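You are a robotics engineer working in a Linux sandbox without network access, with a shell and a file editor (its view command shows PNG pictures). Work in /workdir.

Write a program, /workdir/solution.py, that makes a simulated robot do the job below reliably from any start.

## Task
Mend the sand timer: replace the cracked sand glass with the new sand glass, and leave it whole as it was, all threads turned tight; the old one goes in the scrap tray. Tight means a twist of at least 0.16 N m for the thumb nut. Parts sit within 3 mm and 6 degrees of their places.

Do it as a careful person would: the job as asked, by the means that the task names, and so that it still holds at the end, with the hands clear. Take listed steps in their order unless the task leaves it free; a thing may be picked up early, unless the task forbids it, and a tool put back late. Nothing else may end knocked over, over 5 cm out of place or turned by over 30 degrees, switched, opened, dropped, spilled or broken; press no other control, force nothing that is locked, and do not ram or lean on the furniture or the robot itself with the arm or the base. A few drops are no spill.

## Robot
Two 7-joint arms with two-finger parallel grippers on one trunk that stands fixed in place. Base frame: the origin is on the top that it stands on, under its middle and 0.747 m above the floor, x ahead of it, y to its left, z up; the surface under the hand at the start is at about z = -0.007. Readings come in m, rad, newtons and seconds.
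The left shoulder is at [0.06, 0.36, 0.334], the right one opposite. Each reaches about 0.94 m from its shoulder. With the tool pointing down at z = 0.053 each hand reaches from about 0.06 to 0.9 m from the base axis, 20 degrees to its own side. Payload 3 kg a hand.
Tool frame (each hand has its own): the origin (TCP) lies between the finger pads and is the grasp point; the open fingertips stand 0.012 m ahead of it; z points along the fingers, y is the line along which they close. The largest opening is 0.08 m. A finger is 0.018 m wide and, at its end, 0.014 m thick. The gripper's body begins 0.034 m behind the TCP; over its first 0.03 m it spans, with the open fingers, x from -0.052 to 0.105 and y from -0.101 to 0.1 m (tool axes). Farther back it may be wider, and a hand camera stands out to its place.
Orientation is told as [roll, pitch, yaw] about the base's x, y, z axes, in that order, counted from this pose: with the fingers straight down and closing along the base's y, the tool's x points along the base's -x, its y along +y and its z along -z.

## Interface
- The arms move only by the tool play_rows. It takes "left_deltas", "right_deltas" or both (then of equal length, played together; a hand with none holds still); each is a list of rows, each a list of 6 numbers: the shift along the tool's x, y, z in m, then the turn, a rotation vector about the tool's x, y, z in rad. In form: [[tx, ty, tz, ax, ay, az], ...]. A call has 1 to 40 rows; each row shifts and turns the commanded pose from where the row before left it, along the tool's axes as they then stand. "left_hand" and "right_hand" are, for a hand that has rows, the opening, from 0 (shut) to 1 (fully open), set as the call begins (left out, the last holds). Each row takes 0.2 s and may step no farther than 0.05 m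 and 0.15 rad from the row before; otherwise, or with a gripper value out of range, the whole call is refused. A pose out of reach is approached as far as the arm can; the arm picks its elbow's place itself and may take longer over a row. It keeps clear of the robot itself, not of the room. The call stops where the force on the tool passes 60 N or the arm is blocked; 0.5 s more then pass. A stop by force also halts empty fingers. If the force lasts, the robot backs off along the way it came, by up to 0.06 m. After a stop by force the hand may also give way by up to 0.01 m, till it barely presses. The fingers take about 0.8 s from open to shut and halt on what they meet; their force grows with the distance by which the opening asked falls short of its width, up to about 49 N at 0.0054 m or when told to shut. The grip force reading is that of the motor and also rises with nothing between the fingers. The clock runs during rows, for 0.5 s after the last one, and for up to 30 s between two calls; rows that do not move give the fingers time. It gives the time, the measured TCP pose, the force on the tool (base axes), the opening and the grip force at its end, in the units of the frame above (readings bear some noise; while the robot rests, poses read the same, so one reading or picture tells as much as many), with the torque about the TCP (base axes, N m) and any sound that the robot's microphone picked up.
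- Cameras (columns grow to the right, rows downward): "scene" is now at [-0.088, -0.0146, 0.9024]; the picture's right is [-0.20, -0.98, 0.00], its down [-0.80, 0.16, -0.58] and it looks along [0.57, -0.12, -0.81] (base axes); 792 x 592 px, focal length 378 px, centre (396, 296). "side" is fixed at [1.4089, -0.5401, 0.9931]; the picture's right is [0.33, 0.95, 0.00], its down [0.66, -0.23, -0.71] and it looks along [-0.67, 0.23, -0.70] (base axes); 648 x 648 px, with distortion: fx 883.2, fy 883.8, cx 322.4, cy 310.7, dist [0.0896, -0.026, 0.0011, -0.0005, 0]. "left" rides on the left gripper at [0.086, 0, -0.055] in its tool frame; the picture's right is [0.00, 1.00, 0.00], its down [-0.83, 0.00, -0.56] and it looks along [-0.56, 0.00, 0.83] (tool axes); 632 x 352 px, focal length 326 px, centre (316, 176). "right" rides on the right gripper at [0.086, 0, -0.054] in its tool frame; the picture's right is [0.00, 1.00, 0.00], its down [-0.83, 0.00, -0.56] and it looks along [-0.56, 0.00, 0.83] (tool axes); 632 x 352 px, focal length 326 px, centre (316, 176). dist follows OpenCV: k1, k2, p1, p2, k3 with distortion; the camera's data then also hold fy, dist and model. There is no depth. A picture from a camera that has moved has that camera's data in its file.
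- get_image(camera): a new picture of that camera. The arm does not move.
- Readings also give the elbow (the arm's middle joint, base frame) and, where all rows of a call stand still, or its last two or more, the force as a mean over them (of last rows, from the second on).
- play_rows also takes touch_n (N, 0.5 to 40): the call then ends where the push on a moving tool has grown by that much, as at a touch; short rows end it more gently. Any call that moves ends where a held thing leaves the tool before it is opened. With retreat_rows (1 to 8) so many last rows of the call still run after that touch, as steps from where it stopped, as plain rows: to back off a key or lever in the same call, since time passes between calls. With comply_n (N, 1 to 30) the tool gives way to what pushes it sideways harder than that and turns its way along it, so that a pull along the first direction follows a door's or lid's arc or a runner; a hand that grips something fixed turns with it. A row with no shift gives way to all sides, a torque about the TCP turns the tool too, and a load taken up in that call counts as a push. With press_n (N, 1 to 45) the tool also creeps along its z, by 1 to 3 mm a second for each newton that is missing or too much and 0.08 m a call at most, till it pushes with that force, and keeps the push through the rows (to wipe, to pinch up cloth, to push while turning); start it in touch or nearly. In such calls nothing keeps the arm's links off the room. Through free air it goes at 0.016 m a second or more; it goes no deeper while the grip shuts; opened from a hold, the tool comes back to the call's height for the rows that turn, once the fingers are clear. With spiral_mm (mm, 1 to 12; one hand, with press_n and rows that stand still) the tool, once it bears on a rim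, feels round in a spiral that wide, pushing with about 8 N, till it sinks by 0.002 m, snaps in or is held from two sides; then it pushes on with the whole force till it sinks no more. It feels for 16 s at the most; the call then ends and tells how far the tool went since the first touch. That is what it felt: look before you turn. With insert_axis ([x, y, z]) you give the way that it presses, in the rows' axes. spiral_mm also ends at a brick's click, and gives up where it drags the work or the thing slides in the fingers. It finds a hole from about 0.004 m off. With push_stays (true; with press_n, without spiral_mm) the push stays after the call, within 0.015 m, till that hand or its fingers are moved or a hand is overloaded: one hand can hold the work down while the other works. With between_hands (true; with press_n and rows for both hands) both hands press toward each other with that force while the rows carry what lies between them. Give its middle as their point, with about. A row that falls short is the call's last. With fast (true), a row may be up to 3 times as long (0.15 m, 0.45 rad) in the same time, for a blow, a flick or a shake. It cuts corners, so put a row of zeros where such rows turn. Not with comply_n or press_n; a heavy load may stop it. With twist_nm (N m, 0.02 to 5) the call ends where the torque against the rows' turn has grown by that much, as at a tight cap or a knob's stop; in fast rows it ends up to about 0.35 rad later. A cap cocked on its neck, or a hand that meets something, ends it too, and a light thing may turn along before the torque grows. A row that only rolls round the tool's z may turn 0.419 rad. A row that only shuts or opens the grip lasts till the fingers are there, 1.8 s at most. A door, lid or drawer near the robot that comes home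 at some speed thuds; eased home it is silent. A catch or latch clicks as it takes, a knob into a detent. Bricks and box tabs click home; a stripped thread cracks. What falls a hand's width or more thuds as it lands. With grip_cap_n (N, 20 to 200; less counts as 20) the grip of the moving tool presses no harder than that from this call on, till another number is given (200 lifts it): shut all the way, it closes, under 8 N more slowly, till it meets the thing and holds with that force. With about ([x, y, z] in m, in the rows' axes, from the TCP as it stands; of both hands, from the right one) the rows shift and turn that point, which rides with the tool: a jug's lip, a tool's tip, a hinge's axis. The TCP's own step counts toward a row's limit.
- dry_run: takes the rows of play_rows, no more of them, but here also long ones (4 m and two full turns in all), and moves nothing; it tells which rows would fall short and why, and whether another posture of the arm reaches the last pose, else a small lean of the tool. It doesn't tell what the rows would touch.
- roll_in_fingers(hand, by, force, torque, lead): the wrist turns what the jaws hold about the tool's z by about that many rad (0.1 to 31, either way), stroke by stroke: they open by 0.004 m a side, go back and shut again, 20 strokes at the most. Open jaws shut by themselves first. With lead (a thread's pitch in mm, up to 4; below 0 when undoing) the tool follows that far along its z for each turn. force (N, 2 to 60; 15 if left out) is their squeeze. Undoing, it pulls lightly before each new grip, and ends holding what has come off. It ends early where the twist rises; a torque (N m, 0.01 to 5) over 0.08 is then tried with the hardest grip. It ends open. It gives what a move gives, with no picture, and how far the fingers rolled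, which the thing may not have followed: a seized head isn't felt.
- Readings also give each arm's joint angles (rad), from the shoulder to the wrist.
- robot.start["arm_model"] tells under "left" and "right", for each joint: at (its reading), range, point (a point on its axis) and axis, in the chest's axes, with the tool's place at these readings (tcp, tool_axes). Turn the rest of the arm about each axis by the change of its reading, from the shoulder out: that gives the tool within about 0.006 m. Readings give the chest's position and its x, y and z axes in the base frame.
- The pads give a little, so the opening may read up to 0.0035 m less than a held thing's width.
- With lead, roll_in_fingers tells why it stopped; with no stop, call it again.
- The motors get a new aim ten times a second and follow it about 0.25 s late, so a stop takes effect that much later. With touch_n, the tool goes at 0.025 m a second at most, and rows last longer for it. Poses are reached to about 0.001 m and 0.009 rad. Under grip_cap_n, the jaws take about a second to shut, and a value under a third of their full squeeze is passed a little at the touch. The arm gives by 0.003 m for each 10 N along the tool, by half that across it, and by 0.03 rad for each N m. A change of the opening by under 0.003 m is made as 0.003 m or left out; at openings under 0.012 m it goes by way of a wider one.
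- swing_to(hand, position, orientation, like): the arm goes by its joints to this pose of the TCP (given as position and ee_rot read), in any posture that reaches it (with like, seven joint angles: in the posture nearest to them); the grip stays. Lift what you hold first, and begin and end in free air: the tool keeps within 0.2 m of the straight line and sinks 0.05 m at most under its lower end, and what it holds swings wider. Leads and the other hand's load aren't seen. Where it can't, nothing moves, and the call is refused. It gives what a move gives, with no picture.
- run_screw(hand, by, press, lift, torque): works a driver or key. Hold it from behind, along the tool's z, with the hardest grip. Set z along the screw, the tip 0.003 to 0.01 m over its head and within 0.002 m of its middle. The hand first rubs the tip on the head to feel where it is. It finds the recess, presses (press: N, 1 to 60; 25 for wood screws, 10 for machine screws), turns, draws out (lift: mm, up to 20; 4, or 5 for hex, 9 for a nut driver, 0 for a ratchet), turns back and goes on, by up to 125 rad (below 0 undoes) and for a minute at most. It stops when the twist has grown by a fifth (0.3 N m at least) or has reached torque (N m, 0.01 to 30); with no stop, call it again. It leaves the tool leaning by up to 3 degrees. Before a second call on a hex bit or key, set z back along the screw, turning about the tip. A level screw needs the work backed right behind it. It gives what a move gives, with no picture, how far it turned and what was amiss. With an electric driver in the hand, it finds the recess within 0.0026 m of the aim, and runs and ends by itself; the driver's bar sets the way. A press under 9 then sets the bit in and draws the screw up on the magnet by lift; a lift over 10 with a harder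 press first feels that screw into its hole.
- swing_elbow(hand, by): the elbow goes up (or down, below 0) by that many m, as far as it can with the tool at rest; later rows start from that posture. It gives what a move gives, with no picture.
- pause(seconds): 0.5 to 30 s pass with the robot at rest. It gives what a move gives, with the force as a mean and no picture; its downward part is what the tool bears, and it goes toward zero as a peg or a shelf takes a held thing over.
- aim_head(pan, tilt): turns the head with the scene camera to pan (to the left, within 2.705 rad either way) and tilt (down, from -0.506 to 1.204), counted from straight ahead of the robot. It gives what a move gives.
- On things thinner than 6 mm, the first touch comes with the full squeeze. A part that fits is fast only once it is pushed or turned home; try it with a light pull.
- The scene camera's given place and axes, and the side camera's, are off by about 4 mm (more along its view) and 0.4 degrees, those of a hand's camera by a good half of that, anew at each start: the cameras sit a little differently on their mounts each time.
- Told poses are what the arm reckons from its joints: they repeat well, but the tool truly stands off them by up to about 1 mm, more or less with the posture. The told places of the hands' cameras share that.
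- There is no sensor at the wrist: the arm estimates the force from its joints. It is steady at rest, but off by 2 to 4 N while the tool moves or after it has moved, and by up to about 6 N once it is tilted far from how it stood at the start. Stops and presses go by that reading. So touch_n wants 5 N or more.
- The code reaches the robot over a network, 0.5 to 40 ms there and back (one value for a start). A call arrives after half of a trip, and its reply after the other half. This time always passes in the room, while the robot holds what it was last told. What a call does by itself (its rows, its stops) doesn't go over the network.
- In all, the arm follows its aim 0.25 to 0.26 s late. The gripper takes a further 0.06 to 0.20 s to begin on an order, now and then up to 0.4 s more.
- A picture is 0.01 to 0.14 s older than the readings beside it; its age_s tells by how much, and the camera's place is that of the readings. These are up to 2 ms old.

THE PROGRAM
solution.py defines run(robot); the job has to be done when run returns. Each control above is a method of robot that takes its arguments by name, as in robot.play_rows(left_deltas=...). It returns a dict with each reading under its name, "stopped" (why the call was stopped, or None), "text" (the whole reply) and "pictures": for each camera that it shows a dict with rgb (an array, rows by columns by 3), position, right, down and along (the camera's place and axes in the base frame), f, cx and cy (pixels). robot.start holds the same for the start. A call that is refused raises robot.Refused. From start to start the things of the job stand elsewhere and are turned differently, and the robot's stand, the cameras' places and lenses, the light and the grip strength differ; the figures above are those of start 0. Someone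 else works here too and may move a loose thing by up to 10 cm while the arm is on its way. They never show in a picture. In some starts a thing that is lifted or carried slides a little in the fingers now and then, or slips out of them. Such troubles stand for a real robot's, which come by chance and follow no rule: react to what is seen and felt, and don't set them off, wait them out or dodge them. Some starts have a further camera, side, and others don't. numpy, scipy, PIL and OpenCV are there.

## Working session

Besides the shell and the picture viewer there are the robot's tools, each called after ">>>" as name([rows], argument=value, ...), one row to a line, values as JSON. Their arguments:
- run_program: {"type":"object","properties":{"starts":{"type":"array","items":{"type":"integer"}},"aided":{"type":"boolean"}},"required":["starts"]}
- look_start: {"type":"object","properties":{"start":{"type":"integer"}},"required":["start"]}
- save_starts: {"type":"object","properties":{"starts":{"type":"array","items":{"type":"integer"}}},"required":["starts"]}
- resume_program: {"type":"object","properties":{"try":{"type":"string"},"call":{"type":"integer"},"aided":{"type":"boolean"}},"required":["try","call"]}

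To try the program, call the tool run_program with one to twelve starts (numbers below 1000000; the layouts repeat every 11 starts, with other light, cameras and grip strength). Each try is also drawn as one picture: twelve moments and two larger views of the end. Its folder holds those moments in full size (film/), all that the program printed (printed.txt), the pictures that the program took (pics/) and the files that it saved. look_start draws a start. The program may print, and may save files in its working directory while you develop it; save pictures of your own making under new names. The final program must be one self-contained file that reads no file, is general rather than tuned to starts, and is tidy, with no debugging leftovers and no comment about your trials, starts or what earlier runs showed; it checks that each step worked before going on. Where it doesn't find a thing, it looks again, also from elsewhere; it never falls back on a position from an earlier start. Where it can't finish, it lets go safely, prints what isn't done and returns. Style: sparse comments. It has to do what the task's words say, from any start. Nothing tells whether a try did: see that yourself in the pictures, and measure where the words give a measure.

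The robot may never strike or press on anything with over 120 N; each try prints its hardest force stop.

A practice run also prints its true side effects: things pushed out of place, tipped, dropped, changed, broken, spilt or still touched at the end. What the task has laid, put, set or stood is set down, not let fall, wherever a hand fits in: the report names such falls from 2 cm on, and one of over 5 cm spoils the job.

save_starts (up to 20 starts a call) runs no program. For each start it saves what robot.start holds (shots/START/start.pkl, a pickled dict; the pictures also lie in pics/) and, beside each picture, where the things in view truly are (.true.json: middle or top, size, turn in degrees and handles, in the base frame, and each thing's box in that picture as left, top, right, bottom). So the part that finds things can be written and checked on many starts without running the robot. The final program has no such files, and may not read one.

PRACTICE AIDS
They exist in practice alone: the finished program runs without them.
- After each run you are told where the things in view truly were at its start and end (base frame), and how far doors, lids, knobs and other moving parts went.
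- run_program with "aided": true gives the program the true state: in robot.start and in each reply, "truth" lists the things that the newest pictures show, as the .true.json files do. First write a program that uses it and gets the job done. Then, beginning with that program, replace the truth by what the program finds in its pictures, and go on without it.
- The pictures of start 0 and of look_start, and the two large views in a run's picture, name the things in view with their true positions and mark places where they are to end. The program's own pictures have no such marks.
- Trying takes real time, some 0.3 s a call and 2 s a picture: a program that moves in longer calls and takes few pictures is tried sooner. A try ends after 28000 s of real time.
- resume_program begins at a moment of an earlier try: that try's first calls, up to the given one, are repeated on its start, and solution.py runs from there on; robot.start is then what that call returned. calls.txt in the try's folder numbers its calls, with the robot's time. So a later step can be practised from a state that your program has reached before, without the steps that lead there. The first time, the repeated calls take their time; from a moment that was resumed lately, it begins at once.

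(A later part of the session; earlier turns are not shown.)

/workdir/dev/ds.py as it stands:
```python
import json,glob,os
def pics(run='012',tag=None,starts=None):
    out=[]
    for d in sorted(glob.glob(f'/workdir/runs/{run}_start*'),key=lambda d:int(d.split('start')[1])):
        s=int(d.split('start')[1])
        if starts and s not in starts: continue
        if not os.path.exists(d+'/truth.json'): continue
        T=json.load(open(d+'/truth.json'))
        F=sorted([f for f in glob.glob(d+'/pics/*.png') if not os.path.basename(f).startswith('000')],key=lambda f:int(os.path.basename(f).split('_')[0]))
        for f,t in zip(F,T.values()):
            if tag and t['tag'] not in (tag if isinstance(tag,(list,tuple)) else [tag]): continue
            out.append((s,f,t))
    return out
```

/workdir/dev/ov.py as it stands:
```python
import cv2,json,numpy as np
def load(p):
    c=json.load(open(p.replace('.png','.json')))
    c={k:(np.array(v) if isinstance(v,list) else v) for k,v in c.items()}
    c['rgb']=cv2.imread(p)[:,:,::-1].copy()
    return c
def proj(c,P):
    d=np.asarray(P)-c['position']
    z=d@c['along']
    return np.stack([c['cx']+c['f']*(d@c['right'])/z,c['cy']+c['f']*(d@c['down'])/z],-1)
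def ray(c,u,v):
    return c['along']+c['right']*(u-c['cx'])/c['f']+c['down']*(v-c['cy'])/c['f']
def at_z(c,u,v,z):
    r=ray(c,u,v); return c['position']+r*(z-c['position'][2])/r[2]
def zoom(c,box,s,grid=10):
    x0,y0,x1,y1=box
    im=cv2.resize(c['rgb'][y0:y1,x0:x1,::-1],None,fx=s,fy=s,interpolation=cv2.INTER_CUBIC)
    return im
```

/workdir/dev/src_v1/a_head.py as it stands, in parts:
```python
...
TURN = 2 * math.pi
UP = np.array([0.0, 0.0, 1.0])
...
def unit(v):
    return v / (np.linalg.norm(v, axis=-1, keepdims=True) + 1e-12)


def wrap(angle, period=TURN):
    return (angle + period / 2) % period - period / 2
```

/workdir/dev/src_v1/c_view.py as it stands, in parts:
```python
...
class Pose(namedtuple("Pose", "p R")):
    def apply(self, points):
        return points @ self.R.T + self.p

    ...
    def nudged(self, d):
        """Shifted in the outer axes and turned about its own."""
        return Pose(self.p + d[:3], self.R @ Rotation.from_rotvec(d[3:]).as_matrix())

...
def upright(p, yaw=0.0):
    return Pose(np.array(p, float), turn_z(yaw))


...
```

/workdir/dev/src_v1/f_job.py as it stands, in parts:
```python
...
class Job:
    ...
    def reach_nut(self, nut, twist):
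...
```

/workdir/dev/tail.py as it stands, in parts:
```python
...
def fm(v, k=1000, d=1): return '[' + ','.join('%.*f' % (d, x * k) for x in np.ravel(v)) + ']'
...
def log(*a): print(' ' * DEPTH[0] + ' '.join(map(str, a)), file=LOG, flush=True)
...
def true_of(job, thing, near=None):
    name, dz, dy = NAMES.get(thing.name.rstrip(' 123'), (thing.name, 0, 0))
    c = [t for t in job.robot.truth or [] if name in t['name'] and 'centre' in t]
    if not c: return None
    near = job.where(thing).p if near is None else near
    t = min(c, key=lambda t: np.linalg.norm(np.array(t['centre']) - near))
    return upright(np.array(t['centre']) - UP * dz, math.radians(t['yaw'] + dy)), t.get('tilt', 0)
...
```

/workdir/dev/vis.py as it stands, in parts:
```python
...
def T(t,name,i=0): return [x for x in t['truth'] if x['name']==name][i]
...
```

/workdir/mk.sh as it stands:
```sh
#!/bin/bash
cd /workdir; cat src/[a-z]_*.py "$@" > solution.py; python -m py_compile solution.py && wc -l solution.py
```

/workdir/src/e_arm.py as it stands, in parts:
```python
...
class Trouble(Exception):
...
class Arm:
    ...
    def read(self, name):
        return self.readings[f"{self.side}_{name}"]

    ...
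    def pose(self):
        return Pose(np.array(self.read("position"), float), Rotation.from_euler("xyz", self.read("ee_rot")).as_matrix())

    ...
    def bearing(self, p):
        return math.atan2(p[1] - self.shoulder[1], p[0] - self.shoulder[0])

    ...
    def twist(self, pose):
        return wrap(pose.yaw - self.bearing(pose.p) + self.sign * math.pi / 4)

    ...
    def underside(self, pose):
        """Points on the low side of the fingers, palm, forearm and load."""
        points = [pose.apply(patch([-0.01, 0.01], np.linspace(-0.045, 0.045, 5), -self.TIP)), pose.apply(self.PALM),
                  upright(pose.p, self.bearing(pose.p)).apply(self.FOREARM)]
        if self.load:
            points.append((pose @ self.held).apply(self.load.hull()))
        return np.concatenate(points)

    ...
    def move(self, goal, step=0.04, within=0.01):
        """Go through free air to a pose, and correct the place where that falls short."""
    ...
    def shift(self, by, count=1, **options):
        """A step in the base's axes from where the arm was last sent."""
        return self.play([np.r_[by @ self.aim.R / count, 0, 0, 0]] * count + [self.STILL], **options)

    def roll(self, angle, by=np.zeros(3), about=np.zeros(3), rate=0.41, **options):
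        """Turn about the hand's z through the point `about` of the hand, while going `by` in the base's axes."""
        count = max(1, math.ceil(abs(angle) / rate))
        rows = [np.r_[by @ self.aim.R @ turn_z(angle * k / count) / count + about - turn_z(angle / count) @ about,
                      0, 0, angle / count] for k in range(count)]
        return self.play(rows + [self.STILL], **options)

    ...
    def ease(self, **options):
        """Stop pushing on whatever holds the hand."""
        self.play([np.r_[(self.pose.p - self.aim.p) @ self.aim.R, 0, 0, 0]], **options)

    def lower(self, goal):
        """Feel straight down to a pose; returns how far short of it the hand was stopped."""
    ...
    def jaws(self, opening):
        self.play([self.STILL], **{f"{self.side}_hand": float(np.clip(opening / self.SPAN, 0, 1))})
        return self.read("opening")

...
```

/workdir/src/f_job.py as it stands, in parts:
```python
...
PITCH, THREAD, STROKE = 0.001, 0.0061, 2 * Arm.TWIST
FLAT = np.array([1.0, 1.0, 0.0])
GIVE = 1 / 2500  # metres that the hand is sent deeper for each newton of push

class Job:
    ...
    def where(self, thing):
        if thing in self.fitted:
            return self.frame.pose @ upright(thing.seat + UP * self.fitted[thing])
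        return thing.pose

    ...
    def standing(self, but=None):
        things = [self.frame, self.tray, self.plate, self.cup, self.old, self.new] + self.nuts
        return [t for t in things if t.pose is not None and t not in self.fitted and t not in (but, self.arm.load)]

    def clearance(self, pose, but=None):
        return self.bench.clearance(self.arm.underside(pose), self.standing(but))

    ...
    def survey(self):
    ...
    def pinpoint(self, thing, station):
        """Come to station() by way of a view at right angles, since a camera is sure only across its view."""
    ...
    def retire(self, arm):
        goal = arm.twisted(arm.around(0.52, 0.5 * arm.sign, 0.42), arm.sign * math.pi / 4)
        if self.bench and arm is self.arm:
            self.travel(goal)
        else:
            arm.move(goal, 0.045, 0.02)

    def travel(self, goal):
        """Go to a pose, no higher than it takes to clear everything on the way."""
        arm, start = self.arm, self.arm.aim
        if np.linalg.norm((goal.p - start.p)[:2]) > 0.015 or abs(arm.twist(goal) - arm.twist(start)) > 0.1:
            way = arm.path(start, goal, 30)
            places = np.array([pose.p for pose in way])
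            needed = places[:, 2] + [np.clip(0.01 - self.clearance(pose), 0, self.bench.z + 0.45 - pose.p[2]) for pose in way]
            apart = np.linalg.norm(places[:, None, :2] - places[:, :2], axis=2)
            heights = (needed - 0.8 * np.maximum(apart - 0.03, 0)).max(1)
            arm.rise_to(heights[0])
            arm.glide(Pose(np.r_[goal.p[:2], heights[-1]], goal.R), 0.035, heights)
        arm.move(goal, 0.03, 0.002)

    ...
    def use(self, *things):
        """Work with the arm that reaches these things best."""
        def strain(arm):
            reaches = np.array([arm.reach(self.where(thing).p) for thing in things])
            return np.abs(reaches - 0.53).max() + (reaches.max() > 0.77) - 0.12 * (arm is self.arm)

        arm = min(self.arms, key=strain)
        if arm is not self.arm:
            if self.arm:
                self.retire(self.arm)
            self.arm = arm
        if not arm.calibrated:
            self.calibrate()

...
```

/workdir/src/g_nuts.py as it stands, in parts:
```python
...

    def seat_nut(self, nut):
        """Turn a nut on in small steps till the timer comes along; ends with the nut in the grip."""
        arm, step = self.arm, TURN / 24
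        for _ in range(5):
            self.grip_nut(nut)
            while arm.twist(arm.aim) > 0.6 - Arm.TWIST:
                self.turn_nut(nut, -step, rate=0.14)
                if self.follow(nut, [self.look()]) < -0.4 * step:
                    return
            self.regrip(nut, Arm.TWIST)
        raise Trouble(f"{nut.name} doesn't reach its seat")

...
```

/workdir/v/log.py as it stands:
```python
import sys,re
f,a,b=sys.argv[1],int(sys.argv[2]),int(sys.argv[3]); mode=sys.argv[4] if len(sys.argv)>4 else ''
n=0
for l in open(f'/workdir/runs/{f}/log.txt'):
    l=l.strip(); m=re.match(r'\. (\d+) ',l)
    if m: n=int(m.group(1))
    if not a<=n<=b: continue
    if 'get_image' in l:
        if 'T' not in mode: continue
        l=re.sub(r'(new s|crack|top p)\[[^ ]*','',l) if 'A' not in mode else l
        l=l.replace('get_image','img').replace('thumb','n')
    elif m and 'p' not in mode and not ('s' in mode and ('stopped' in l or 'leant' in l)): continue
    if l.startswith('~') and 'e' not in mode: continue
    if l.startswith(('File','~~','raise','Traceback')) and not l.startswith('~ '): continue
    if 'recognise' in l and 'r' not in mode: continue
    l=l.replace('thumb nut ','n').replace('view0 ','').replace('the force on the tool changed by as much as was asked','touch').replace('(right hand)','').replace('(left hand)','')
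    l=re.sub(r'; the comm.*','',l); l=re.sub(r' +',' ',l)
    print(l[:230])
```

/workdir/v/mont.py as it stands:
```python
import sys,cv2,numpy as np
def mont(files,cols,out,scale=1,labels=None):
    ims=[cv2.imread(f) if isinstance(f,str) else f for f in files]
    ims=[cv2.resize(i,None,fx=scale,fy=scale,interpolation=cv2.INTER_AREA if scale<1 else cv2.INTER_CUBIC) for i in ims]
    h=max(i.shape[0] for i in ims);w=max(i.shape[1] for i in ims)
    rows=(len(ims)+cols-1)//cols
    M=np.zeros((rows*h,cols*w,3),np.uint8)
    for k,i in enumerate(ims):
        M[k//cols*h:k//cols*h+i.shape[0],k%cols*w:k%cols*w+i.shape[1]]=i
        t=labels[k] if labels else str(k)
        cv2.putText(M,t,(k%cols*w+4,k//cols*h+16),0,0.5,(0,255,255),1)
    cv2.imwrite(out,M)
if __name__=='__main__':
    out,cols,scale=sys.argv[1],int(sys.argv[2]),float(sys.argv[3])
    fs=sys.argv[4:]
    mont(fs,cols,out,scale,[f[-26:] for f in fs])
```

>>> run_program(starts=[8,1,4,2,5], aided=true)

```text
start 8: the program ran to its end; ended at 185 s after 140 calls; force stops 0; side effects: none; picture: runs/017_start8/film.png
truly, at the start (base frame, m): timer frame middle [0.498, -0.215, 0.075], turned 59.0 degrees; new sand glass middle [0.362, -0.012, 0.056], turned -26.0 degrees; top plate middle [0.498, -0.215, 0.154], turned 59.0 degrees; thumb nut middle [0.459, -0.192, 0.161], turned 59.0 degrees; thumb nut middle [0.497, -0.26, 0.161], turned 59.0 degrees; thumb nut middle [0.537, -0.193, 0.161], turned 59.0 degrees; cracked sand glass middle [0.498, -0.215, 0.078], turned 59.0 degrees; scrap tray top [0.661, -0.448, -0.006], turned 126.0 degrees; timer leaflet middle [0.249, -0.305, 0.123], turned 130.0 degrees; scrap tray middle [0.661, -0.448, 0.005], turned 126.0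 degrees
truly, at the end (base frame, m): timer frame middle [0.46, -0.221, 0.075], turned -48.0 degrees; new sand glass middle [0.362, -0.012, 0.056], turned -26.0 degrees; top plate middle [0.46, -0.221, 0.154], turned -48.0 degrees; thumb nut middle [0.493, -0.191, 0.161], turned -54.0 degrees; thumb nut middle [0.417, -0.208, 0.161], turned -59.0 degrees; thumb nut middle [0.469, -0.265, 0.161], turned -61.0 degrees; cracked sand glass middle [0.46, -0.221, 0.078], turned -46.0 degrees; scrap tray top [0.661, -0.448, -0.006], turned 126.0 degrees; timer leaflet middle [0.249, -0.305, 0.123], turned 130.0 degrees; spares board middle [0.33, 0.028, -0.003], turned 119.0 degrees; scrap tray middle [0.661, -0.448, 0.005], turned 126.0 degrees
snug -4 end -13 gain 8.4 swing -35 moved 27 head -106
snug -3 end -6 gain 2.3 swing -42 moved 32 head -176
snug -3 end -11 gain 9.3 swing -30 moved 23 head 75
done 140 calls 184.7 s

start 1: the program ran to its end; ended at 178 s after 143 calls; force stops 0; side effects: none; picture: runs/017_start1/film.png
truly, at the start (base frame, m): timer frame middle [0.441, -0.2, 0.083], turned 115.0 degrees; new sand glass middle [0.322, -0.063, 0.064], turned 76.0 degrees; top plate middle [0.441, -0.2, 0.161], turned 115.0 degrees; thumb nut middle [0.401, -0.219, 0.168], turned 115.0 degrees; thumb nut middle [0.478, -0.225, 0.168], turned 115.0 degrees; thumb nut middle [0.445, -0.155, 0.168], turned 115.0 degrees; cracked sand glass middle [0.441, -0.2, 0.086], turned 115.0 degrees; scrap tray top [0.67, -0.399, 0.002], turned 137.0 degrees; scrap tray middle [0.67, -0.399, 0.013], turned 137.0 degrees
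truly, at the end (base frame, m): timer frame middle [0.421, -0.199, 0.083], turned 6.0 degrees; new sand glass middle [0.322, -0.063, 0.064], turned 76.0 degrees; top plate middle [0.421, -0.199, 0.161], turned 6.0 degrees; thumb nut middle [0.416, -0.154, 0.168], turned -7.0 degrees; thumb nut middle [0.385, -0.226, 0.168], turned -3.0 degrees; thumb nut middle [0.462, -0.218, 0.168], turned -10.0 degrees; cracked sand glass middle [0.421, -0.198, 0.086], turned 6.0 degrees; scrap tray top [0.67, -0.399, 0.002], turned 137.0 degrees; timer leaflet middle [0.267, -0.332, 0.13], turned 129.0 degrees; spares board middle [0.309, 0.012, 0.005], turned 127.0 degrees; scrap tray middle [0.67, -0.399, 0.013], turned 137.0 degrees
snug -9 end -16 gain 8.1 swing -36 moved 27 head -167
snug -7 end -8 gain 2.3 swing -38 moved 29 head -4
snug -7 end -13 gain 6.6 swing -35 moved 26 head 148
done 143 calls 178.0 s

start 4: the program ran to its end; ended at 171 s after 133 calls; force stops 0; side effects: none; picture: runs/017_start4/film.png
truly, at the start (base frame, m): timer frame middle [0.36, 0.055, 0.083], turned 123.0 degrees; new sand glass middle [0.419, 0.228, 0.064], turned 56.0 degrees; top plate middle [0.36, 0.054, 0.161], turned 123.0 degrees; thumb nut middle [0.322, 0.03, 0.168], turned 123.0 degrees; thumb nut middle [0.4, 0.034, 0.168], turned 123.0 degrees; thumb nut middle [0.357, 0.099, 0.168], turned 123.0 degrees; cracked sand glass middle [0.36, 0.055, 0.086], turned 123.0 degrees; scrap tray top [0.414, -0.284, 0.002], turned 112.0 degrees; scrap tray middle [0.414, -0.284, 0.013], turned 112.0 degrees; spares board middle [0.439, 0.283, 0.005], turned 97.0 degrees
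truly, at the end (base frame, m): timer frame middle [0.35, 0.052, 0.083], turned 11.0 degrees; new sand glass middle [0.419, 0.228, 0.064], turned 56.0 degrees; top plate middle [0.35, 0.052, 0.161], turned 11.0 degrees; thumb nut middle [0.342, 0.097, 0.168], turned -1.0 degrees; thumb nut middle [0.316, 0.023, 0.168], turned 0.0 degrees; thumb nut middle [0.393, 0.037, 0.168], turned -2.0 degrees; cracked sand glass middle [0.35, 0.051, 0.086], turned 11.0 degrees; scrap tray top [0.414, -0.284, 0.002], turned 112.0 degrees; timer leaflet middle [0.164, 0.021, 0.131], turned 95.0 degrees; spares board middle [0.439, 0.283, 0.005], turned 97.0 degrees; scrap tray middle [0.414, -0.284, 0.013], turned 112.0 degrees
snug -5 end -13 gain 5.9 swing -38 moved 28 head -129
snug -5 end -10 gain 1.2 swing -44 moved 35 head 30
snug -4 end -12 gain 12.8 swing -30 moved 21 head -173
done 133 calls 171.1 s

start 2: the program ran to its end; ended at 179 s after 136 calls; force stops 0; side effects: none; picture: runs/017_start2/film.png
truly, at the start (base frame, m): timer frame middle [0.363, 0.07, 0.081], turned 110.0 degrees; new sand glass middle [0.436, 0.281, 0.062], turned -157.0 degrees; top plate middle [0.363, 0.07, 0.159], turned 110.0 degrees; thumb nut middle [0.321, 0.055, 0.166], turned 110.0 degrees; thumb nut middle [0.398, 0.041, 0.166], turned 110.0 degrees; thumb nut middle [0.371, 0.114, 0.166], turned 110.0 degrees; cracked sand glass middle [0.363, 0.07, 0.084], turned 110.0 degrees; scrap tray top [0.39, -0.261, 0.0], turned 54.0 degrees; scrap tray middle [0.39, -0.261, 0.011], turned 54.0 degrees; spares board middle [0.472, 0.321, 0.003], turned 75.0 degrees
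truly, at the end (base frame, m): timer frame middle [0.374, 0.062, 0.081], turned 43.0 degrees; new sand glass middle [0.436, 0.281, 0.062], turned -157.0 degrees; top plate middle [0.374, 0.062, 0.159], turned 43.0 degrees; thumb nut middle [0.343, 0.095, 0.166], turned 27.0 degrees; thumb nut middle [0.36, 0.019, 0.166], turned 19.0 degrees; thumb nut middle [0.418, 0.072, 0.166], turned 21.0 degrees; cracked sand glass middle [0.373, 0.062, 0.084], turned 44.0 degrees; scrap tray top [0.39, -0.261, 0.0], turned 54.0 degrees; timer leaflet middle [0.16, 0.023, 0.128], turned 86.0 degrees; scrap tray middle [0.39, -0.261, 0.011], turned 54.0 degrees; spares board middle [0.472, 0.321, 0.003], turned 75.0 degrees
snug -10 end -22 gain 13.7 swing -23 moved 16 head 43
snug -12 end -16 gain 17.8 swing -18 moved 14 head -70
snug -12 end -24 gain 10.1 swing -26 moved 22 head -163
done 136 calls 179.1 s

start 5: the program ran to its end; ended at 178 s after 142 calls; force stops 0; side effects: none; picture: runs/017_start5/film.png
truly, at the start (base frame, m): timer frame middle [0.472, -0.207, 0.081], turned 170.0 degrees; new sand glass middle [0.343, 0.012, 0.061], turned 110.0 degrees; top plate middle [0.472, -0.207, 0.159], turned 170.0 degrees; thumb nut middle [0.465, -0.252, 0.166], turned 170.0 degrees; thumb nut middle [0.514, -0.191, 0.166], turned 170.0 degrees; thumb nut middle [0.437, -0.178, 0.166], turned 170.0 degrees; cracked sand glass middle [0.472, -0.207, 0.083], turned 170.0 degrees; scrap tray top [0.754, -0.347, -0.001], turned 108.0 degrees; timer leaflet middle [0.278, -0.292, 0.128], turned 137.0 degrees; spares board middle [0.354, 0.063, 0.002], turned 112.0 degrees
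truly, at the end (base frame, m): timer frame middle [0.448, -0.18, 0.081], turned 92.0 degrees; new sand glass middle [0.343, 0.012, 0.061], turned 110.0 degrees; top plate middle [0.448, -0.18, 0.159], turned 92.0 degrees; thumb nut middle [0.403, -0.181, 0.166], turned 86.0 degrees; thumb nut middle [0.472, -0.218, 0.166], turned 83.0 degrees; thumb nut middle [0.47, -0.14, 0.166], turned 141.0 degrees; cracked sand glass middle [0.449, -0.181, 0.083], turned 96.0 degrees; scrap tray top [0.754, -0.347, -0.001], turned 108.0 degrees; timer leaflet middle [0.278, -0.292, 0.128], turned 137.0 degrees; spares board middle [0.354, 0.063, 0.002], turned 112.0 degrees; scrap tray middle [0.754, -0.347, 0.01], turned 108.0 degrees
snug -2 end -9 gain -0.6 swing -47 moved 34 head -84
snug 1 end 49 gain 19.1 swing -25 moved 21 head 115
snug 0 end -6 gain 3.3 swing -6 moved 4 head 119
done 142 calls 177.8 s
```

```bash
cd /workdir && python v/log.py 017_start5 28 112 pT | grep -v "^= nut_rise" | sed -e 's/img right timer\[[^]]*\]/F/; s/ n\[[^]]*\]/ n/g; s/ T \[[^,]*,[^,]*,/ T/; s/(view0)//; s/> p \[[^]]*,\([0-9.]*\)\] \[[^]]*\]/z\1/; s/ nut \[[^ ]*//' | cut -c1-130
```

```text
. 28 t61 r 4 [0.0,0.0,0.0] 0.86 z171.2 F [-0.9,-0.2,0.1] T0.01] o29.0 g0
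. 29 t62 r 2 [0.0,0.9,-0.6] 0.00 z171.2 F [-0.5,-0.2,0.5] T-0.05] o29.0 g0
. 30 t63 r 1 [0.0,0.0,0.0] 0.00 _hand=0 z172.2 F [0.4,1.1,2.0] T0.01] o23.0 g39
. 31 t64 r 2 [-0.1,0.8,1.6] 0.00 z172.1 F [1.6,1.3,5.1] T0.02] o23.0 g39
. 32 t66 r 5 [0.0,0.0,-0.1] -0.70 z172.2 F [-2.2,-1.8,5.1] T-0.11] o23.0 g39
. 33 t67 r 1 [-0.5,0.2,-1.7] 0.00 _hand=0.3625 z172.6 F [0.0,-1.3,-0.9] T-0.06] o29.0 g0
. 34 Fy172 ny172 ny-150 ny172 
. 35 t68 r 2 [0.0,0.0,0.0] -0.00 z172.6 F [0.1,-1.3,-0.9] T-0.06] o29.0 g0
. 36 Fy172 ny172 ny-150 ny172 
= follow n1  -> 0.02848 s0.73 rise 0.11 ERR[-0.6,0.2,-1.2]y0.4 t0
. 37 t70 r 2 [0.1,0.3,0.1] -0.00 z172.6 F [-0.1,-1.3,-1.0] T-0.07] o29.0 g0
. 38 t71 r 1 [0.0,0.0,0.0] 0.00 _hand=0 z171.5 F [1.2,-1.3,-0.3] T0.08] o23.2 g39
. 39 t72 r 2 [-0.6,0.6,1.6] 0.00 z171.4 F [2.3,0.3,0.9] T0.08] o23.2 g39
. 40 t73 r 3 [0.0,0.0,0.0] 0.26 z171.3 F [-0.7,0.5,1.4] T0.07] o23.2 g39
. 41 Fy172 ny172 ny-165 ny172 
= follow n1  -> -0.005426 s0.73 rise 0.07 ERR[-0.4,-0.5,-1.2]y0.0 t0
. 42 t75 r 3 [0.0,0.0,0.0] 0.26 z171.3 F [0.9,0.0,2.7] T-0.04] o23.2 g39
. 43 Fy171 ny171 ny-180 ny171 
= follow n1  -> -0.007424 s0.69 rise 0.03 ERR[-0.5,0.4,-1.2]y0.6 t0
. 44 t76 r 3 [0.0,0.0,0.0] 0.26 z171.2 F [1.4,0.6,2.9] T0.05] o23.2 g40
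. 45 Fy167 ny167 ny166 ny167 
= follow n1  -> -0.08339 s0.69 rise 0.00 ERR[0.1,0.1,-1.2]y-0.2 t0
. 46 t78 r 3 [0.0,0.0,0.0] 0.26 z171.0 F [0.8,1.5,3.3] T0.08] o23.2 g39
. 47 Fy152 ny152 ny150 ny152 
= follow n1  -> -0.2583 s0.66 rise 0.00 ERR[-0.7,-0.3,-1.2]y0.0 t0
. 48 t79 r 1 [0.6,1.2,-0.7] 0.00 z171.2 F [1.4,0.8,0.7] T-0.06] o23.2 g39
. 49 t80 r 2 [0.0,0.0,5.0] 0.00 z171.3 F [-1.0,-0.5,12.0] T-0.17] o23.2 g40
. 50 t81 r 2 [0.0,0.0,2.7] 0.00 z171.2 F [-1.7,0.9,18.2] T0.02] o23.2 g39
. 51 t82 r 3 [-0.4,5.0,0.0] 0.00 z171.1 F [2.9,0.7,15.4] T0.12] o23.2 g39
. 52 t84 r 5 [0.0,0.0,0.0] -0.75 z169.4 F [-1.6,2.0,13.0] T0.18] o22.8 g39
. 53 t85 r 4 [0.0,0.0,0.0] 1.24 z169.2 F [0.1,1.2,11.9] T0.08] o22.8 g39
. 54 t86 r 1 [-0.6,-0.1,-5.9] 0.00 z169.3 F [-0.4,0.0,-0.1] T0.10] o22.8 g39
. 55 Fy123 ny123 ny114 ny123 
= follow n1  -> -0.5005 s0.69 rise 0.00 ERR[-0.1,0.2,-1.2]y0.4 t0
. 56 t88 r 1 [0.0,0.0,0.0] 0.00 _hand=0.3625 z169.2 F [0.6,0.9,-0.5] T0.13] o28.8 g0
. 57 t89 r 4 [0.0,0.0,-45.0] 0.00 z214.2 F [-0.3,0.5,-1.9] T0.02] o28.8 g0
= tighten n1 -> -0.01054
> tighten n2
. 58 t90 r 1 [0.0,0.0,0.0] 0.00 _hand=0.3625 z214.0 F [-0.3,0.5,-1.8] T0.02] o28.8 g0
. 59 t91 r 2 [0.0,0.0,-1.0] 0.00 z215.0 F [0.2,0.6,-1.1] T0.06] o28.8 g0
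. 60 t92 r 5 [-50.1,58.9,-1.8] -0.29 z217.0 F [-0.1,-1.7,-1.2] T-0.01] o28.8 g0
. 61 Fy123 ny123 ny114 ny123 
. 62 t95 r 12 [-0.0,-0.2,0.0] -1.57 z216.7 F [-0.1,-0.4,-0.4] T-0.03] o28.8 g0
. 63 Fy123 ny123 ny114 ny123 
= pinpoint timer <lambda> ->  [465.1,-173.8,-5.5]y-26.6 ERR[0.1,0.2,-1.2]y0.4 t0
. 64 t97 r 3 [0.1,0.1,25.0] 0.00 z191.8 F [-0.1,0.0,-0.3] T-0.06] o28.8 g0
. 65 t98 r 2 [1.2,-0.3,-0.1] 0.00 z192.0 F [-1.4,-0.5,-1.4] T0.00] o28.8 g0
. 66 t100 r 11 [0.0,0.0,20.0] 0.00 uch_n=5 z171.5 F [-0.5,0.6,-0.3] T0.04] o28.8 g0
= lower [462.5,-128.8,172.0]y175.5 -> -0.0005
. 67 t102 r 4 [0.0,0.0,0.0] 0.86 z171.5 F [1.1,1.5,-0.4] T-0.01] o28.8 g0
. 68 t102 r 2 [-0.5,1.1,0.1] 0.00 z171.6 F [0.4,0.7,-0.3] T-0.14] o28.8 g0
. 69 t103 r 1 [0.0,0.0,0.0] 0.00 _hand=0 z171.6 F [-0.8,0.2,0.6] T-0.16] o22.3 g39
. 70 t104 r 2 [0.7,0.4,1.6] 0.00 z171.4 F [-0.5,1.6,2.9] T-0.10] o22.3 g39
. 71 t106 r 5 [0.0,0.0,-0.1] -0.70 z171.7 F [-1.4,0.3,3.8] T-0.07] o22.6 g39
. 72 t107 r 1 [-1.0,0.9,-1.2] 0.00 _hand=0.3625 z171.6 F [0.4,0.9,-1.7] T0.03] o28.6 g0
. 73 Fy116 ny116 ny107 ny-115 
. 74 t108 r 2 [0.0,0.0,0.0] 0.00 z171.7 F [0.4,0.9,-1.7] T0.03] o28.6 g0
. 75 Fy116 ny116 ny107 ny-115 
= follow n2  -> -0.1142 s0.70 rise 0.11 ERR[-0.4,0.5,-1.2]y0.8 t0
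. 76 t110 r 2 [0.9,0.0,-0.4] 0.00 z171.3 F [0.1,1.2,-2.2] T0.07] o28.6 g0
. 77 t111 r 1 [0.0,0.0,0.0] 0.00 _hand=0 z171.3 F [-0.4,1.3,-2.1] T0.02] o22.6 g39
. 78 t112 r 2 [0.1,0.8,1.6] 0.00 z171.6 F [-0.8,2.7,-0.1] T-0.02] o22.6 g39
. 79 t113 r 3 [0.0,0.0,0.0] 0.26 z171.1 F [0.4,-1.6,1.0] T-0.15] o22.6 g39
. 80 Fy116 ny116 ny107 ny-131 
= follow n2  -> -0.004892 s0.70 rise 0.07 ERR[-0.4,-0.4,-1.2]y0.5 t0
. 81 t115 r 3 [0.0,0.0,0.0] 0.26 z171.0 F [-0.2,0.7,3.0] T-0.07] o22.6 g39
. 82 Fy116 ny116 ny107 ny-146 
= follow n2  -> -0.002788 s0.67 rise 0.03 ERR[-0.7,-0.0,-1.2]y0.4 t0
. 83 t116 r 3 [0.0,0.0,0.0] 0.26 z171.0 F [-1.4,1.4,3.2] T-0.02] o22.6 g39
. 84 Fy116 ny116 ny107 ny-161 
= follow n2  -> 0.003393 s0.67 rise 0.00 ERR[0.1,-0.0,-1.2]y0.6 t0
. 85 t118 r 3 [0.0,0.0,0.0] 0.26 z170.9 F [-0.1,0.8,3.7] T-0.12] o22.6 g39
. 86 Fy116 ny116 ny107 ny-176 
= follow n2  -> 0.001053 s0.72 rise 0.00 ERR[0.1,-0.3,-1.2]y0.6 t0
. 87 t120 r 3 [0.0,0.0,0.0] 0.26 z171.2 F [0.0,1.1,3.0] T-0.14] o22.6 g39
. 88 Fy116 ny116 ny107 ny169 
= follow n2  -> 0.0003705 s0.69 rise 0.00 ERR[0.1,-0.1,-1.2]y0.7 t0
. 89 t121 r 3 [0.0,0.0,0.0] 0.26 z171.1 F [1.2,1.2,3.4] T0.00] o22.6 g39
. 90 Fy117 ny117 ny107 ny153 
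= follow n2  -> 0.003119 s0.72 rise 0.00 ERR[-0.3,-0.0,-1.2]y-0.2 t0
. 91 t123 r 3 [0.0,0.0,0.0] 0.26 z171.0 F [1.2,0.9,2.4] T-0.22] o22.6 g39
. 92 Fy117 ny117 ny108 ny138 
= follow n2  -> 0.00374 s0.71 rise 0.00 ERR[0.3,0.1,-1.2]y0.1 t0
. 93 t125 r 3 [0.0,0.0,0.0] 0.26 z171.0 F [0.3,-0.2,2.8] T0.04] o22.6 g39
. 94 Fy117 ny117 ny108 ny123 
= follow n2  -> 0.0002244 s0.74 rise 0.00 ERR[0.6,-0.0,-1.2]y0.1 t0
. 95 t126 r 3 [0.0,0.0,0.0] 0.26 z171.0 F [0.6,-1.0,3.2] T0.12] o22.6 g39
. 96 Fy107 ny107 ny98 ny108 
= follow n2  -> -0.1637 s0.74 rise 0.00 ERR[0.1,0.1,-1.2]y0.7 t0
. 97 t128 r 1 [0.7,0.3,-0.9] 0.00 z170.7 F [1.5,0.2,0.5] T0.07] o22.3 g38
. 98 t129 r 2 [0.0,0.0,5.0] 0.00 z170.9 F [-1.3,0.4,11.2] T0.15] o22.3 g39
. 99 t130 r 2 [0.0,0.0,3.2] 0.00 z170.8 F [-1.1,-1.0,17.3] T0.11] o22.3 g39
. 100 t131 r 3 [3.5,-3.6,0.0] 0.00 z170.4 F [1.3,3.9,15.9] T-0.24] o22.3 g39
. 101 t132 r 5 [0.0,0.0,0.0] -0.75 z170.2 F [4.1,3.3,12.5] T-0.05] o22.3 g39
. 102 t135 r 10 [0.0,0.0,0.0] 1.24 z169.4 F [0.1,0.1,13.9] T-0.05] o22.4 g39
. 103 t135 r 1 [-0.9,0.9,-6.6] 0.00 z169.5 F [0.6,1.3,-1.0] T-0.08] o22.3 g38
. 104 t136 r 2 [0.0,0.0,0.0] 0.00 z169.7 F [1.1,-0.5,-0.9] T-0.04] o22.3 g39
. 105 Fy98 ny99 ny89 ny147 
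= follow n2  -> -0.1562 s0.66 rise 0.00 ERR[-0.5,0.5,-1.2]y0.7 t0
. 106 t138 r 1 [0.0,0.0,0.0] 0.00 _hand=0.3625 z169.6 F [1.0,-0.3,-1.3] T-0.05] o29.3 g0
. 107 t140 r 4 [-0.0,0.0,-45.0] 0.00 z214.5 F [0.6,0.4,-1.0] T-0.02] o29.3 g0
= tighten n2 -> 0.3338
> tighten n3
. 108 t140 r 1 [0.0,0.0,0.0] 0.00 _hand=0.3625 z214.4 F [0.6,0.5,-1.0] T-0.03] o29.3 g0
. 109 t141 r 2 [0.0,0.0,-18.0] 0.00 z232.5 F [0.6,0.7,-1.8] T-0.09] o29.3 g0
. 110 t144 r 11 [72.1,1.3,-18.1] -1.39 z250.3 F [2.0,0.4,-1.2] T0.02] o29.3 g0
. 111 t145 r 3 [0.0,0.0,33.5] -0.00 z216.7 F [0.0,-0.4,-0.1] T0.00] o29.3 g0
. 112 Fy98 ny98 ny89 ny147 
```

```bash
cd /workdir && cat > /tmp/ik.py <<'EOF'
exec(open('/workdir/dev/vis.py').read())
st=pickle.load(open('/workdir/shots/0/start.pkl','rb'))
def fk(side,q):
    m=st['arm_model'][side]; R=np.eye(3); p=np.zeros(3); pts=[]
    for a,c,ax,x in zip(m['at'],m['point'],m['axis'],q):
        pts.append(R@c+p); r=Rotation.from_rotvec(unit(np.array(ax))*(x-a)).as_matrix(); p=p+R@(c-r@c); R=R@r
    return R@m['tcp']+p+[0,0,.334],R@np.array(m['tool_axes']).T,np.array(pts)+[0,0,.334]
def ik(side,P):
    m=st['arm_model'][side]; lo,hi=np.array(m['range']).T; Rt=P.R@np.diag([-1,1,-1]); sh=np.array([0.06,0.36 if side=='left' else -0.36])
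    def f(q):
        p,R,pts=fk(side,q); return np.r_[(p-P.p)*100,Rotation.from_matrix(R.T@Rt).as_rotvec()*20,0.05*q[2]]
    r=least_squares(f,[math.atan2(*(P.p[:2]-sh)[::-1]),0.2,0,2,0,0.8,0],bounds=(lo+.05,hi-.05)); return r.x,np.abs(r.fun[:6]).max(),fk(side,r.x)[2]
if __name__=='__main__':
  for name,c in {'0':(.501,-.275),'2':(.363,.07),'7':(.499,.13),'6':(.425,-.062)}.items():
    for az in (-60,-80,-100,-120,-140):
        h=math.radians(az); d=np.array([math.cos(h),math.sin(h),0])
        q,e,pts=ik('left',upright(np.r_[c,0.175]-0.043*d,h).nudged([0,0,0,0,-0.95,0]))
        print(name,az,'err%.2f'%e,np.round(q,2),'elbow',np.round(pts[3],2),'wrist',np.round(pts[5],2))
EOF
cp /tmp/ik.py dev/ik.py; python /tmp/ik.py
```

```text
0 -60 err0.00 [ 0.9   0.68  0.    1.98 -0.27 -0.48  0.15] elbow [0.22 0.15 0.53] wrist [ 0.38 -0.04  0.22]
0 -80 err0.00 [ 0.95  0.6   0.    1.76  1.86  0.38 -2.16] elbow [0.2  0.16 0.55] wrist [ 0.4  -0.11  0.34]
0 -100 err0.00 [ 0.83  0.65  0.    1.69  1.46  0.7  -2.06] elbow [0.23 0.17 0.54] wrist [ 0.46 -0.08  0.33]
0 -120 err0.00 [ 0.75  0.79  0.    1.44  1.16  1.05 -2.04] elbow [0.27 0.17 0.5 ] wrist [ 0.53 -0.07  0.33]
0 -140 err12.84 [ 0.13  1.33  1.17  1.16  2.81 -0.53  1.65] elbow [0.36 0.24 0.38] wrist [ 0.57 -0.08  0.31]
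2 -60 err0.00 [ 0.7  -0.26  0.    2.9   2.52  0.5  -2.79] elbow [0.06 0.36 0.66] wrist [0.26 0.2  0.36]
2 -80 err0.00 [ 0.53 -0.21  0.    2.88  1.89  0.71 -2.58] elbow [0.07 0.35 0.66] wrist [0.29 0.23 0.36]
2 -100 err0.00 [ 0.39 -0.09  0.    2.75  1.42  0.93 -2.54] elbow [0.11 0.34 0.66] wrist [0.34 0.25 0.35]
2 -120 err0.00 [ 0.33  0.06  0.    2.55  1.08  1.13 -2.56] elbow [0.15 0.33 0.64] wrist [0.41 0.24 0.36]
2 -140 err0.00 [ 0.35  0.2   0.    2.34  0.82  1.32 -2.61] elbow [0.19 0.31 0.63] wrist [0.46 0.21 0.36]
7 -60 err0.00 [ 0.33 -0.03  0.    2.66  2.02  0.63 -2.58] elbow [0.13 0.34 0.65] wrist [0.37 0.25 0.36]
7 -80 err0.00 [ 0.2   0.06  0.    2.56  1.53  0.86 -2.49] elbow [0.16 0.34 0.64] wrist [0.42 0.29 0.35]
7 -100 err0.00 [ 0.13  0.19  0.    2.38  1.16  1.09 -2.48] elbow [0.2  0.34 0.63] wrist [0.48 0.31 0.35]
7 -120 err0.00 [ 0.12  0.33  0.    2.15  0.89  1.31 -2.52] elbow [0.24 0.34 0.61] wrist [0.54 0.3  0.35]
7 -140 err0.00 [ 0.16  0.48  0.    1.9   0.66  1.52 -2.59] elbow [0.28 0.33 0.58] wrist [0.6  0.27 0.36]
6 -60 err0.00 [ 0.84  0.1   0.    2.46  2.7   0.39 -2.85] elbow [0.14 0.27 0.64] wrist [0.32 0.07 0.36]
6 -80 err0.00 [ 0.75  0.12  0.    2.48  2.04  0.58 -2.53] elbow [0.15 0.28 0.64] wrist [0.35 0.1  0.35]
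6 -100 err0.00 [ 0.62  0.19  0.    2.39  1.55  0.82 -2.42] elbow [0.17 0.28 0.63] wrist [0.4  0.12 0.35]
6 -120 err0.00 [ 0.54  0.31  0.    2.2   1.19  1.07 -2.4 ] elbow [0.21 0.27 0.61] wrist [0.46 0.12 0.35]
6 -140 err9.45 [-0.42  1.16  1.26  1.85  2.81 -0.53  1.59] elbow [0.37 0.41 0.44] wrist [0.54 0.08 0.32]
```

```bash
cd /workdir && cp src/g_nuts.py dev/g_nuts_single.py && python - <<'EOF'
p='/workdir/src/g_nuts.py'; s=open(p).read()
s=s[:s.index('    def seat_nut')]
s+='''    def turn_timer(self, goal):
        """Turn the timer on the table by its knob."""
        arm, frame, plate = self.arm, self.frame, self.plate

        def station():
            half = wrap(goal.yaw - frame.pose.yaw) / 2
            poses = [self.where(plate) @ upright(UP * (plate.grip + 0.047), k * TURN / 6) for k in range(6)]
            return min(poses, key=lambda pose: abs(arm.twist(pose) + half))

        arm.jaws(plate.width + 0.006)
        self.pinpoint(frame, station)
        hand = upright(self.where(plate).apply(UP * (plate.grip + 0.002)), arm.aim.yaw)
        arm.move(hand.nudged([0, 0, 0.02, 0, 0, 0]), 0.015, 0.0007)
        if arm.lower(hand) > 0.002 or abs(arm.jaws(0.0) - plate.width) > 0.004:
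            raise Trouble("the timer's knob can't be gripped")
        by = (goal.p - frame.pose.p) * FLAT
        angle = wrap(goal.yaw - frame.pose.yaw)
        by = unit(by) * min(np.linalg.norm(by), 0.012 * abs(angle))
        arm.roll(angle, by, rate=0.15)
        frame.pose = upright(frame.pose.p + by, goal.yaw)
        arm.ease()
        arm.jaws(plate.width + 0.006)
        arm.shift(UP * 0.045, 3)

    def beside(self, nut, heading, back=0.0):
        """The helping hand's pose with its fingers on both sides of a nut; it leans away from the working hand."""
        return upright(self.where(nut).p, heading) @ Pose(np.array([-0.004 - back, 0, 0.019 + back / 3]), LEANING)

    def tighten(self, nut, other, helper):
        arm = self.arm
        line = self.where(nut).p - self.where(other).p
        heading = math.atan2(line[1], line[0])
        self.reach_nut(nut, arm.twist(upright(self.where(nut).p, heading + math.pi + TURN / 12)))
        helper.jaws(0.04)
        self.travel(self.beside(other, heading, 0.13), helper)
        helper.move(self.beside(other, heading, 0.025), 0.02, 0.001)
        helper.move(self.beside(other, heading), 0.005, 0.001)
        helper.jaws(other.width + 0.003)
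        self.twist_home(nut, other, helper)
        helper.jaws(0.04)
        helper.move(self.beside(other, heading, 0.13), 0.02)
        arm.shift(UP * 0.045, 3)
'''
open(p,'w').write(s)
p='/workdir/src/f_job.py'; s=open(p).read()
s=s.replace('''FLAT = np.array([1.0, 1.0, 0.0])''','''FLAT = np.array([1.0, 1.0, 0.0])
LEANING = Rotation.from_rotvec([0, -0.95, 0]).as_matrix()''')
s=s.replace('''    def clearance(self, pose, but=None):
        return self.bench.clearance(self.arm.underside(pose), self.standing(but))''','''    def clearance(self, pose, but=None, arm=None):
        return self.bench.clearance((arm or self.arm).underside(pose), self.standing(but))''')
s=s.replace('''        if self.bench and arm is self.arm:
            self.travel(goal)''','''        if self.arm:
            self.travel(goal, arm)''')
s=s.replace('''    def travel(self, goal):''','''    def travel(self, goal, arm=None):''').replace('''        arm, start = self.arm, self.arm.aim
''','''        arm = arm or self.arm
        start = arm.aim
''').replace("0.01 - self.clearance(pose), 0,","0.01 - self.clearance(pose, arm=arm), 0,")
open(p,'w').write(s)
EOF
cat > /tmp/m.py <<'EOF'
def main(job):
    job.survey(); job.use(job.frame, job.tray); arm=job.arm; spy=job.robot; helper=job.arms[0]
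    def rel(nut):
        f=true_of(job,job.frame)[0]; return math.degrees(wrap(true_of(job,nut)[0].yaw-f.yaw+math.pi/2)),math.degrees(f.yaw)
    def twist_home(self,nut,other,helper):
        across=unit(np.cross(UP,self.where(nut).p-self.where(other).p))
        arm.jaws(0); k=self.nuts.index(nut)
        F0=np.array(helper.read('ft_force')); p0=helper.pose.p; G0=np.array(arm.read('ft_force')); r0,y0=rel(nut); out=[]
        for i,d in enumerate([[0.07]*2+[-0.07]*10,[-0.07]*15,[-0.07]*6+[0.07]*7][k]):
            st=arm.roll(d); r,y=rel(nut)
            out.append('%d/%d %.1f %.1f|%.1f %.2f%s;'%(r,y-y0,(np.array(helper.read('ft_force'))-F0)@across,1000*(helper.pose.p-p0)@across,-(np.array(arm.read('ft_force'))-G0)@across,arm.read('ft_torque')[2],' STOP' if st else ''))
        g=arm.read('gripper_force'); arm.jaws(nut.opening)
        log('#',k,'g%.0f r0 %d:'%(g,r0),*out,'open %d %.1f'%(rel(nut)[0],(np.array(helper.read('ft_force'))-F0)@across))
        if k==0:
            log('#',fm(helper.read('joint angles'),1,2)); spy.get_image(camera='scene')
            if 'side' in spy.start['pictures']: spy.get_image(camera='side')
    Job.twist_home=twist_home
    home=job.frame.pose; heading=helper.bearing(home.p)-0.9
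    for k in range(3):
        nut,other=job.nuts[k],job.nuts[k-1]
        line=nut.seat-other.seat
        job.turn_timer(upright(home.p,heading-math.atan2(line[1],line[0])))
        job.tighten(nut,other,helper)
EOF
./mk.sh dev/tail.py /tmp/m.py
```

```text
1262 solution.py
```

>>> run_program(starts=[5,0,4], aided=true)

```text
start 5: the program ran to its end; ended at 220 s after 156 calls; force stops 0; side effects: none; picture: runs/018_start5/film.png
truly, at the start (base frame, m): timer frame middle [0.472, -0.207, 0.081], turned 170.0 degrees; new sand glass middle [0.343, 0.012, 0.061], turned 110.0 degrees; top plate middle [0.472, -0.207, 0.159], turned 170.0 degrees; thumb nut middle [0.465, -0.252, 0.166], turned 170.0 degrees; thumb nut middle [0.514, -0.191, 0.166], turned 170.0 degrees; thumb nut middle [0.437, -0.178, 0.166], turned 170.0 degrees; cracked sand glass middle [0.472, -0.207, 0.083], turned 170.0 degrees; scrap tray top [0.754, -0.347, -0.001], turned 108.0 degrees; timer leaflet middle [0.278, -0.292, 0.128], turned 137.0 degrees; spares board middle [0.354, 0.063, 0.002], turned 112.0 degrees
truly, at the end (base frame, m): timer frame middle [0.472, -0.207, 0.081], turned 137.0 degrees; new sand glass middle [0.343, 0.012, 0.061], turned 110.0 degrees; top plate middle [0.472, -0.208, 0.159], turned 138.0 degrees; thumb nut middle [0.441, -0.24, 0.166], turned 138.0 degrees; thumb nut middle [0.516, -0.218, 0.166], turned 127.0 degrees; thumb nut middle [0.459, -0.164, 0.166], turned 120.0 degrees; cracked sand glass middle [0.472, -0.207, 0.083], turned 137.0 degrees; scrap tray top [0.754, -0.347, -0.001], turned 108.0 degrees; timer leaflet middle [0.278, -0.292, 0.128], turned 137.0 degrees; spares board middle [0.354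, 0.063, 0.002], turned 112.0 degrees; scrap tray middle [0.754, -0.347, 0.01], turned 108.0 degrees
FAILED 156 220.2 Trouble('the right arm was stopped: stopped in row 9 (right hand): the arm was blocked (upper arm on something outside); the commanded pose is now the measured one') ^^^^^^^^^^^^^^^^^^^^^^^^^^^^^^^^^^^^^^^^^^^^^^^^^^^^^^^^^^^^

start 0: the program ran to its end; ended at 269 s after 194 calls; force stops 0; side effects: none; picture: runs/018_start0/film.png
truly, at the start (base frame, m): timer frame middle [0.501, -0.275, 0.078], turned 107.0 degrees; new sand glass middle [0.351, 0.007, 0.059], turned 42.0 degrees; top plate middle [0.501, -0.275, 0.157], turned 107.0 degrees; thumb nut middle [0.458, -0.288, 0.164], turned 107.0 degrees; thumb nut middle [0.534, -0.306, 0.164], turned 107.0 degrees; thumb nut middle [0.511, -0.232, 0.164], turned 107.0 degrees; cracked sand glass middle [0.501, -0.275, 0.081], turned 107.0 degrees; scrap tray top [0.726, -0.397, -0.003], turned 141.0 degrees; timer leaflet middle [0.331, -0.377, 0.126], turned 131.0 degrees
truly, at the end (base frame, m): timer frame middle [0.501, -0.275, 0.078], turned 17.0 degrees; new sand glass middle [0.351, 0.007, 0.059], turned 42.0 degrees; top plate middle [0.501, -0.275, 0.157], turned 17.0 degrees; thumb nut middle [0.488, -0.232, 0.164], turned -21.0 degrees; thumb nut middle [0.47, -0.308, 0.164], turned 70.0 degrees; thumb nut middle [0.545, -0.285, 0.164], turned -7.0 degrees; cracked sand glass middle [0.501, -0.274, 0.081], turned 17.0 degrees; scrap tray top [0.726, -0.397, -0.003], turned 141.0 degrees; timer leaflet middle [0.331, -0.377, 0.126], turned 131.0 degrees; scrap tray middle [0.726, -0.397, 0.008], turned 141.0 degrees; spares board middle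 [0.322, 0.069, 0.0], turned 137.0 degrees
done 194 calls 268.8 s

start 4: the program ran to its end; ended at 246 s after 174 calls; force stops 0; side effects: none; picture: runs/018_start4/film.png
truly, at the start (base frame, m): timer frame middle [0.36, 0.055, 0.083], turned 123.0 degrees; new sand glass middle [0.419, 0.228, 0.064], turned 56.0 degrees; top plate middle [0.36, 0.054, 0.161], turned 123.0 degrees; thumb nut middle [0.322, 0.03, 0.168], turned 123.0 degrees; thumb nut middle [0.4, 0.034, 0.168], turned 123.0 degrees; thumb nut middle [0.357, 0.099, 0.168], turned 123.0 degrees; cracked sand glass middle [0.36, 0.055, 0.086], turned 123.0 degrees; scrap tray top [0.414, -0.284, 0.002], turned 112.0 degrees; scrap tray middle [0.414, -0.284, 0.013], turned 112.0 degrees; spares board middle [0.439, 0.283, 0.005], turned 97.0 degrees
truly, at the end (base frame, m): timer frame middle [0.36, 0.055, 0.083], turned 28.0 degrees; new sand glass middle [0.419, 0.228, 0.064], turned 56.0 degrees; top plate middle [0.36, 0.055, 0.161], turned 28.0 degrees; thumb nut middle [0.339, 0.095, 0.168], turned 1.0 degrees; thumb nut middle [0.336, 0.017, 0.168], turned 42.0 degrees; thumb nut middle [0.405, 0.053, 0.168], turned 6.0 degrees; cracked sand glass middle [0.359, 0.055, 0.086], turned 28.0 degrees; scrap tray top [0.414, -0.284, 0.002], turned 112.0 degrees; timer leaflet middle [0.164, 0.021, 0.131], turned 95.0 degrees; spares board middle [0.439, 0.283, 0.005], turned 97.0 degrees; polishing cloth middle [0.282, 0.53, 0.025], its own corners [[0.299, 0.516, -0.001], [0.255, 0.621, 0.006], [0.262, 0.469, 0.05], [0.267, 0.411, -0.001]], 19% lying open; scrap tray middle [0.414, -0.284, 0.013], turned 112.0 degrees
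done 174 calls 246.4 s
```

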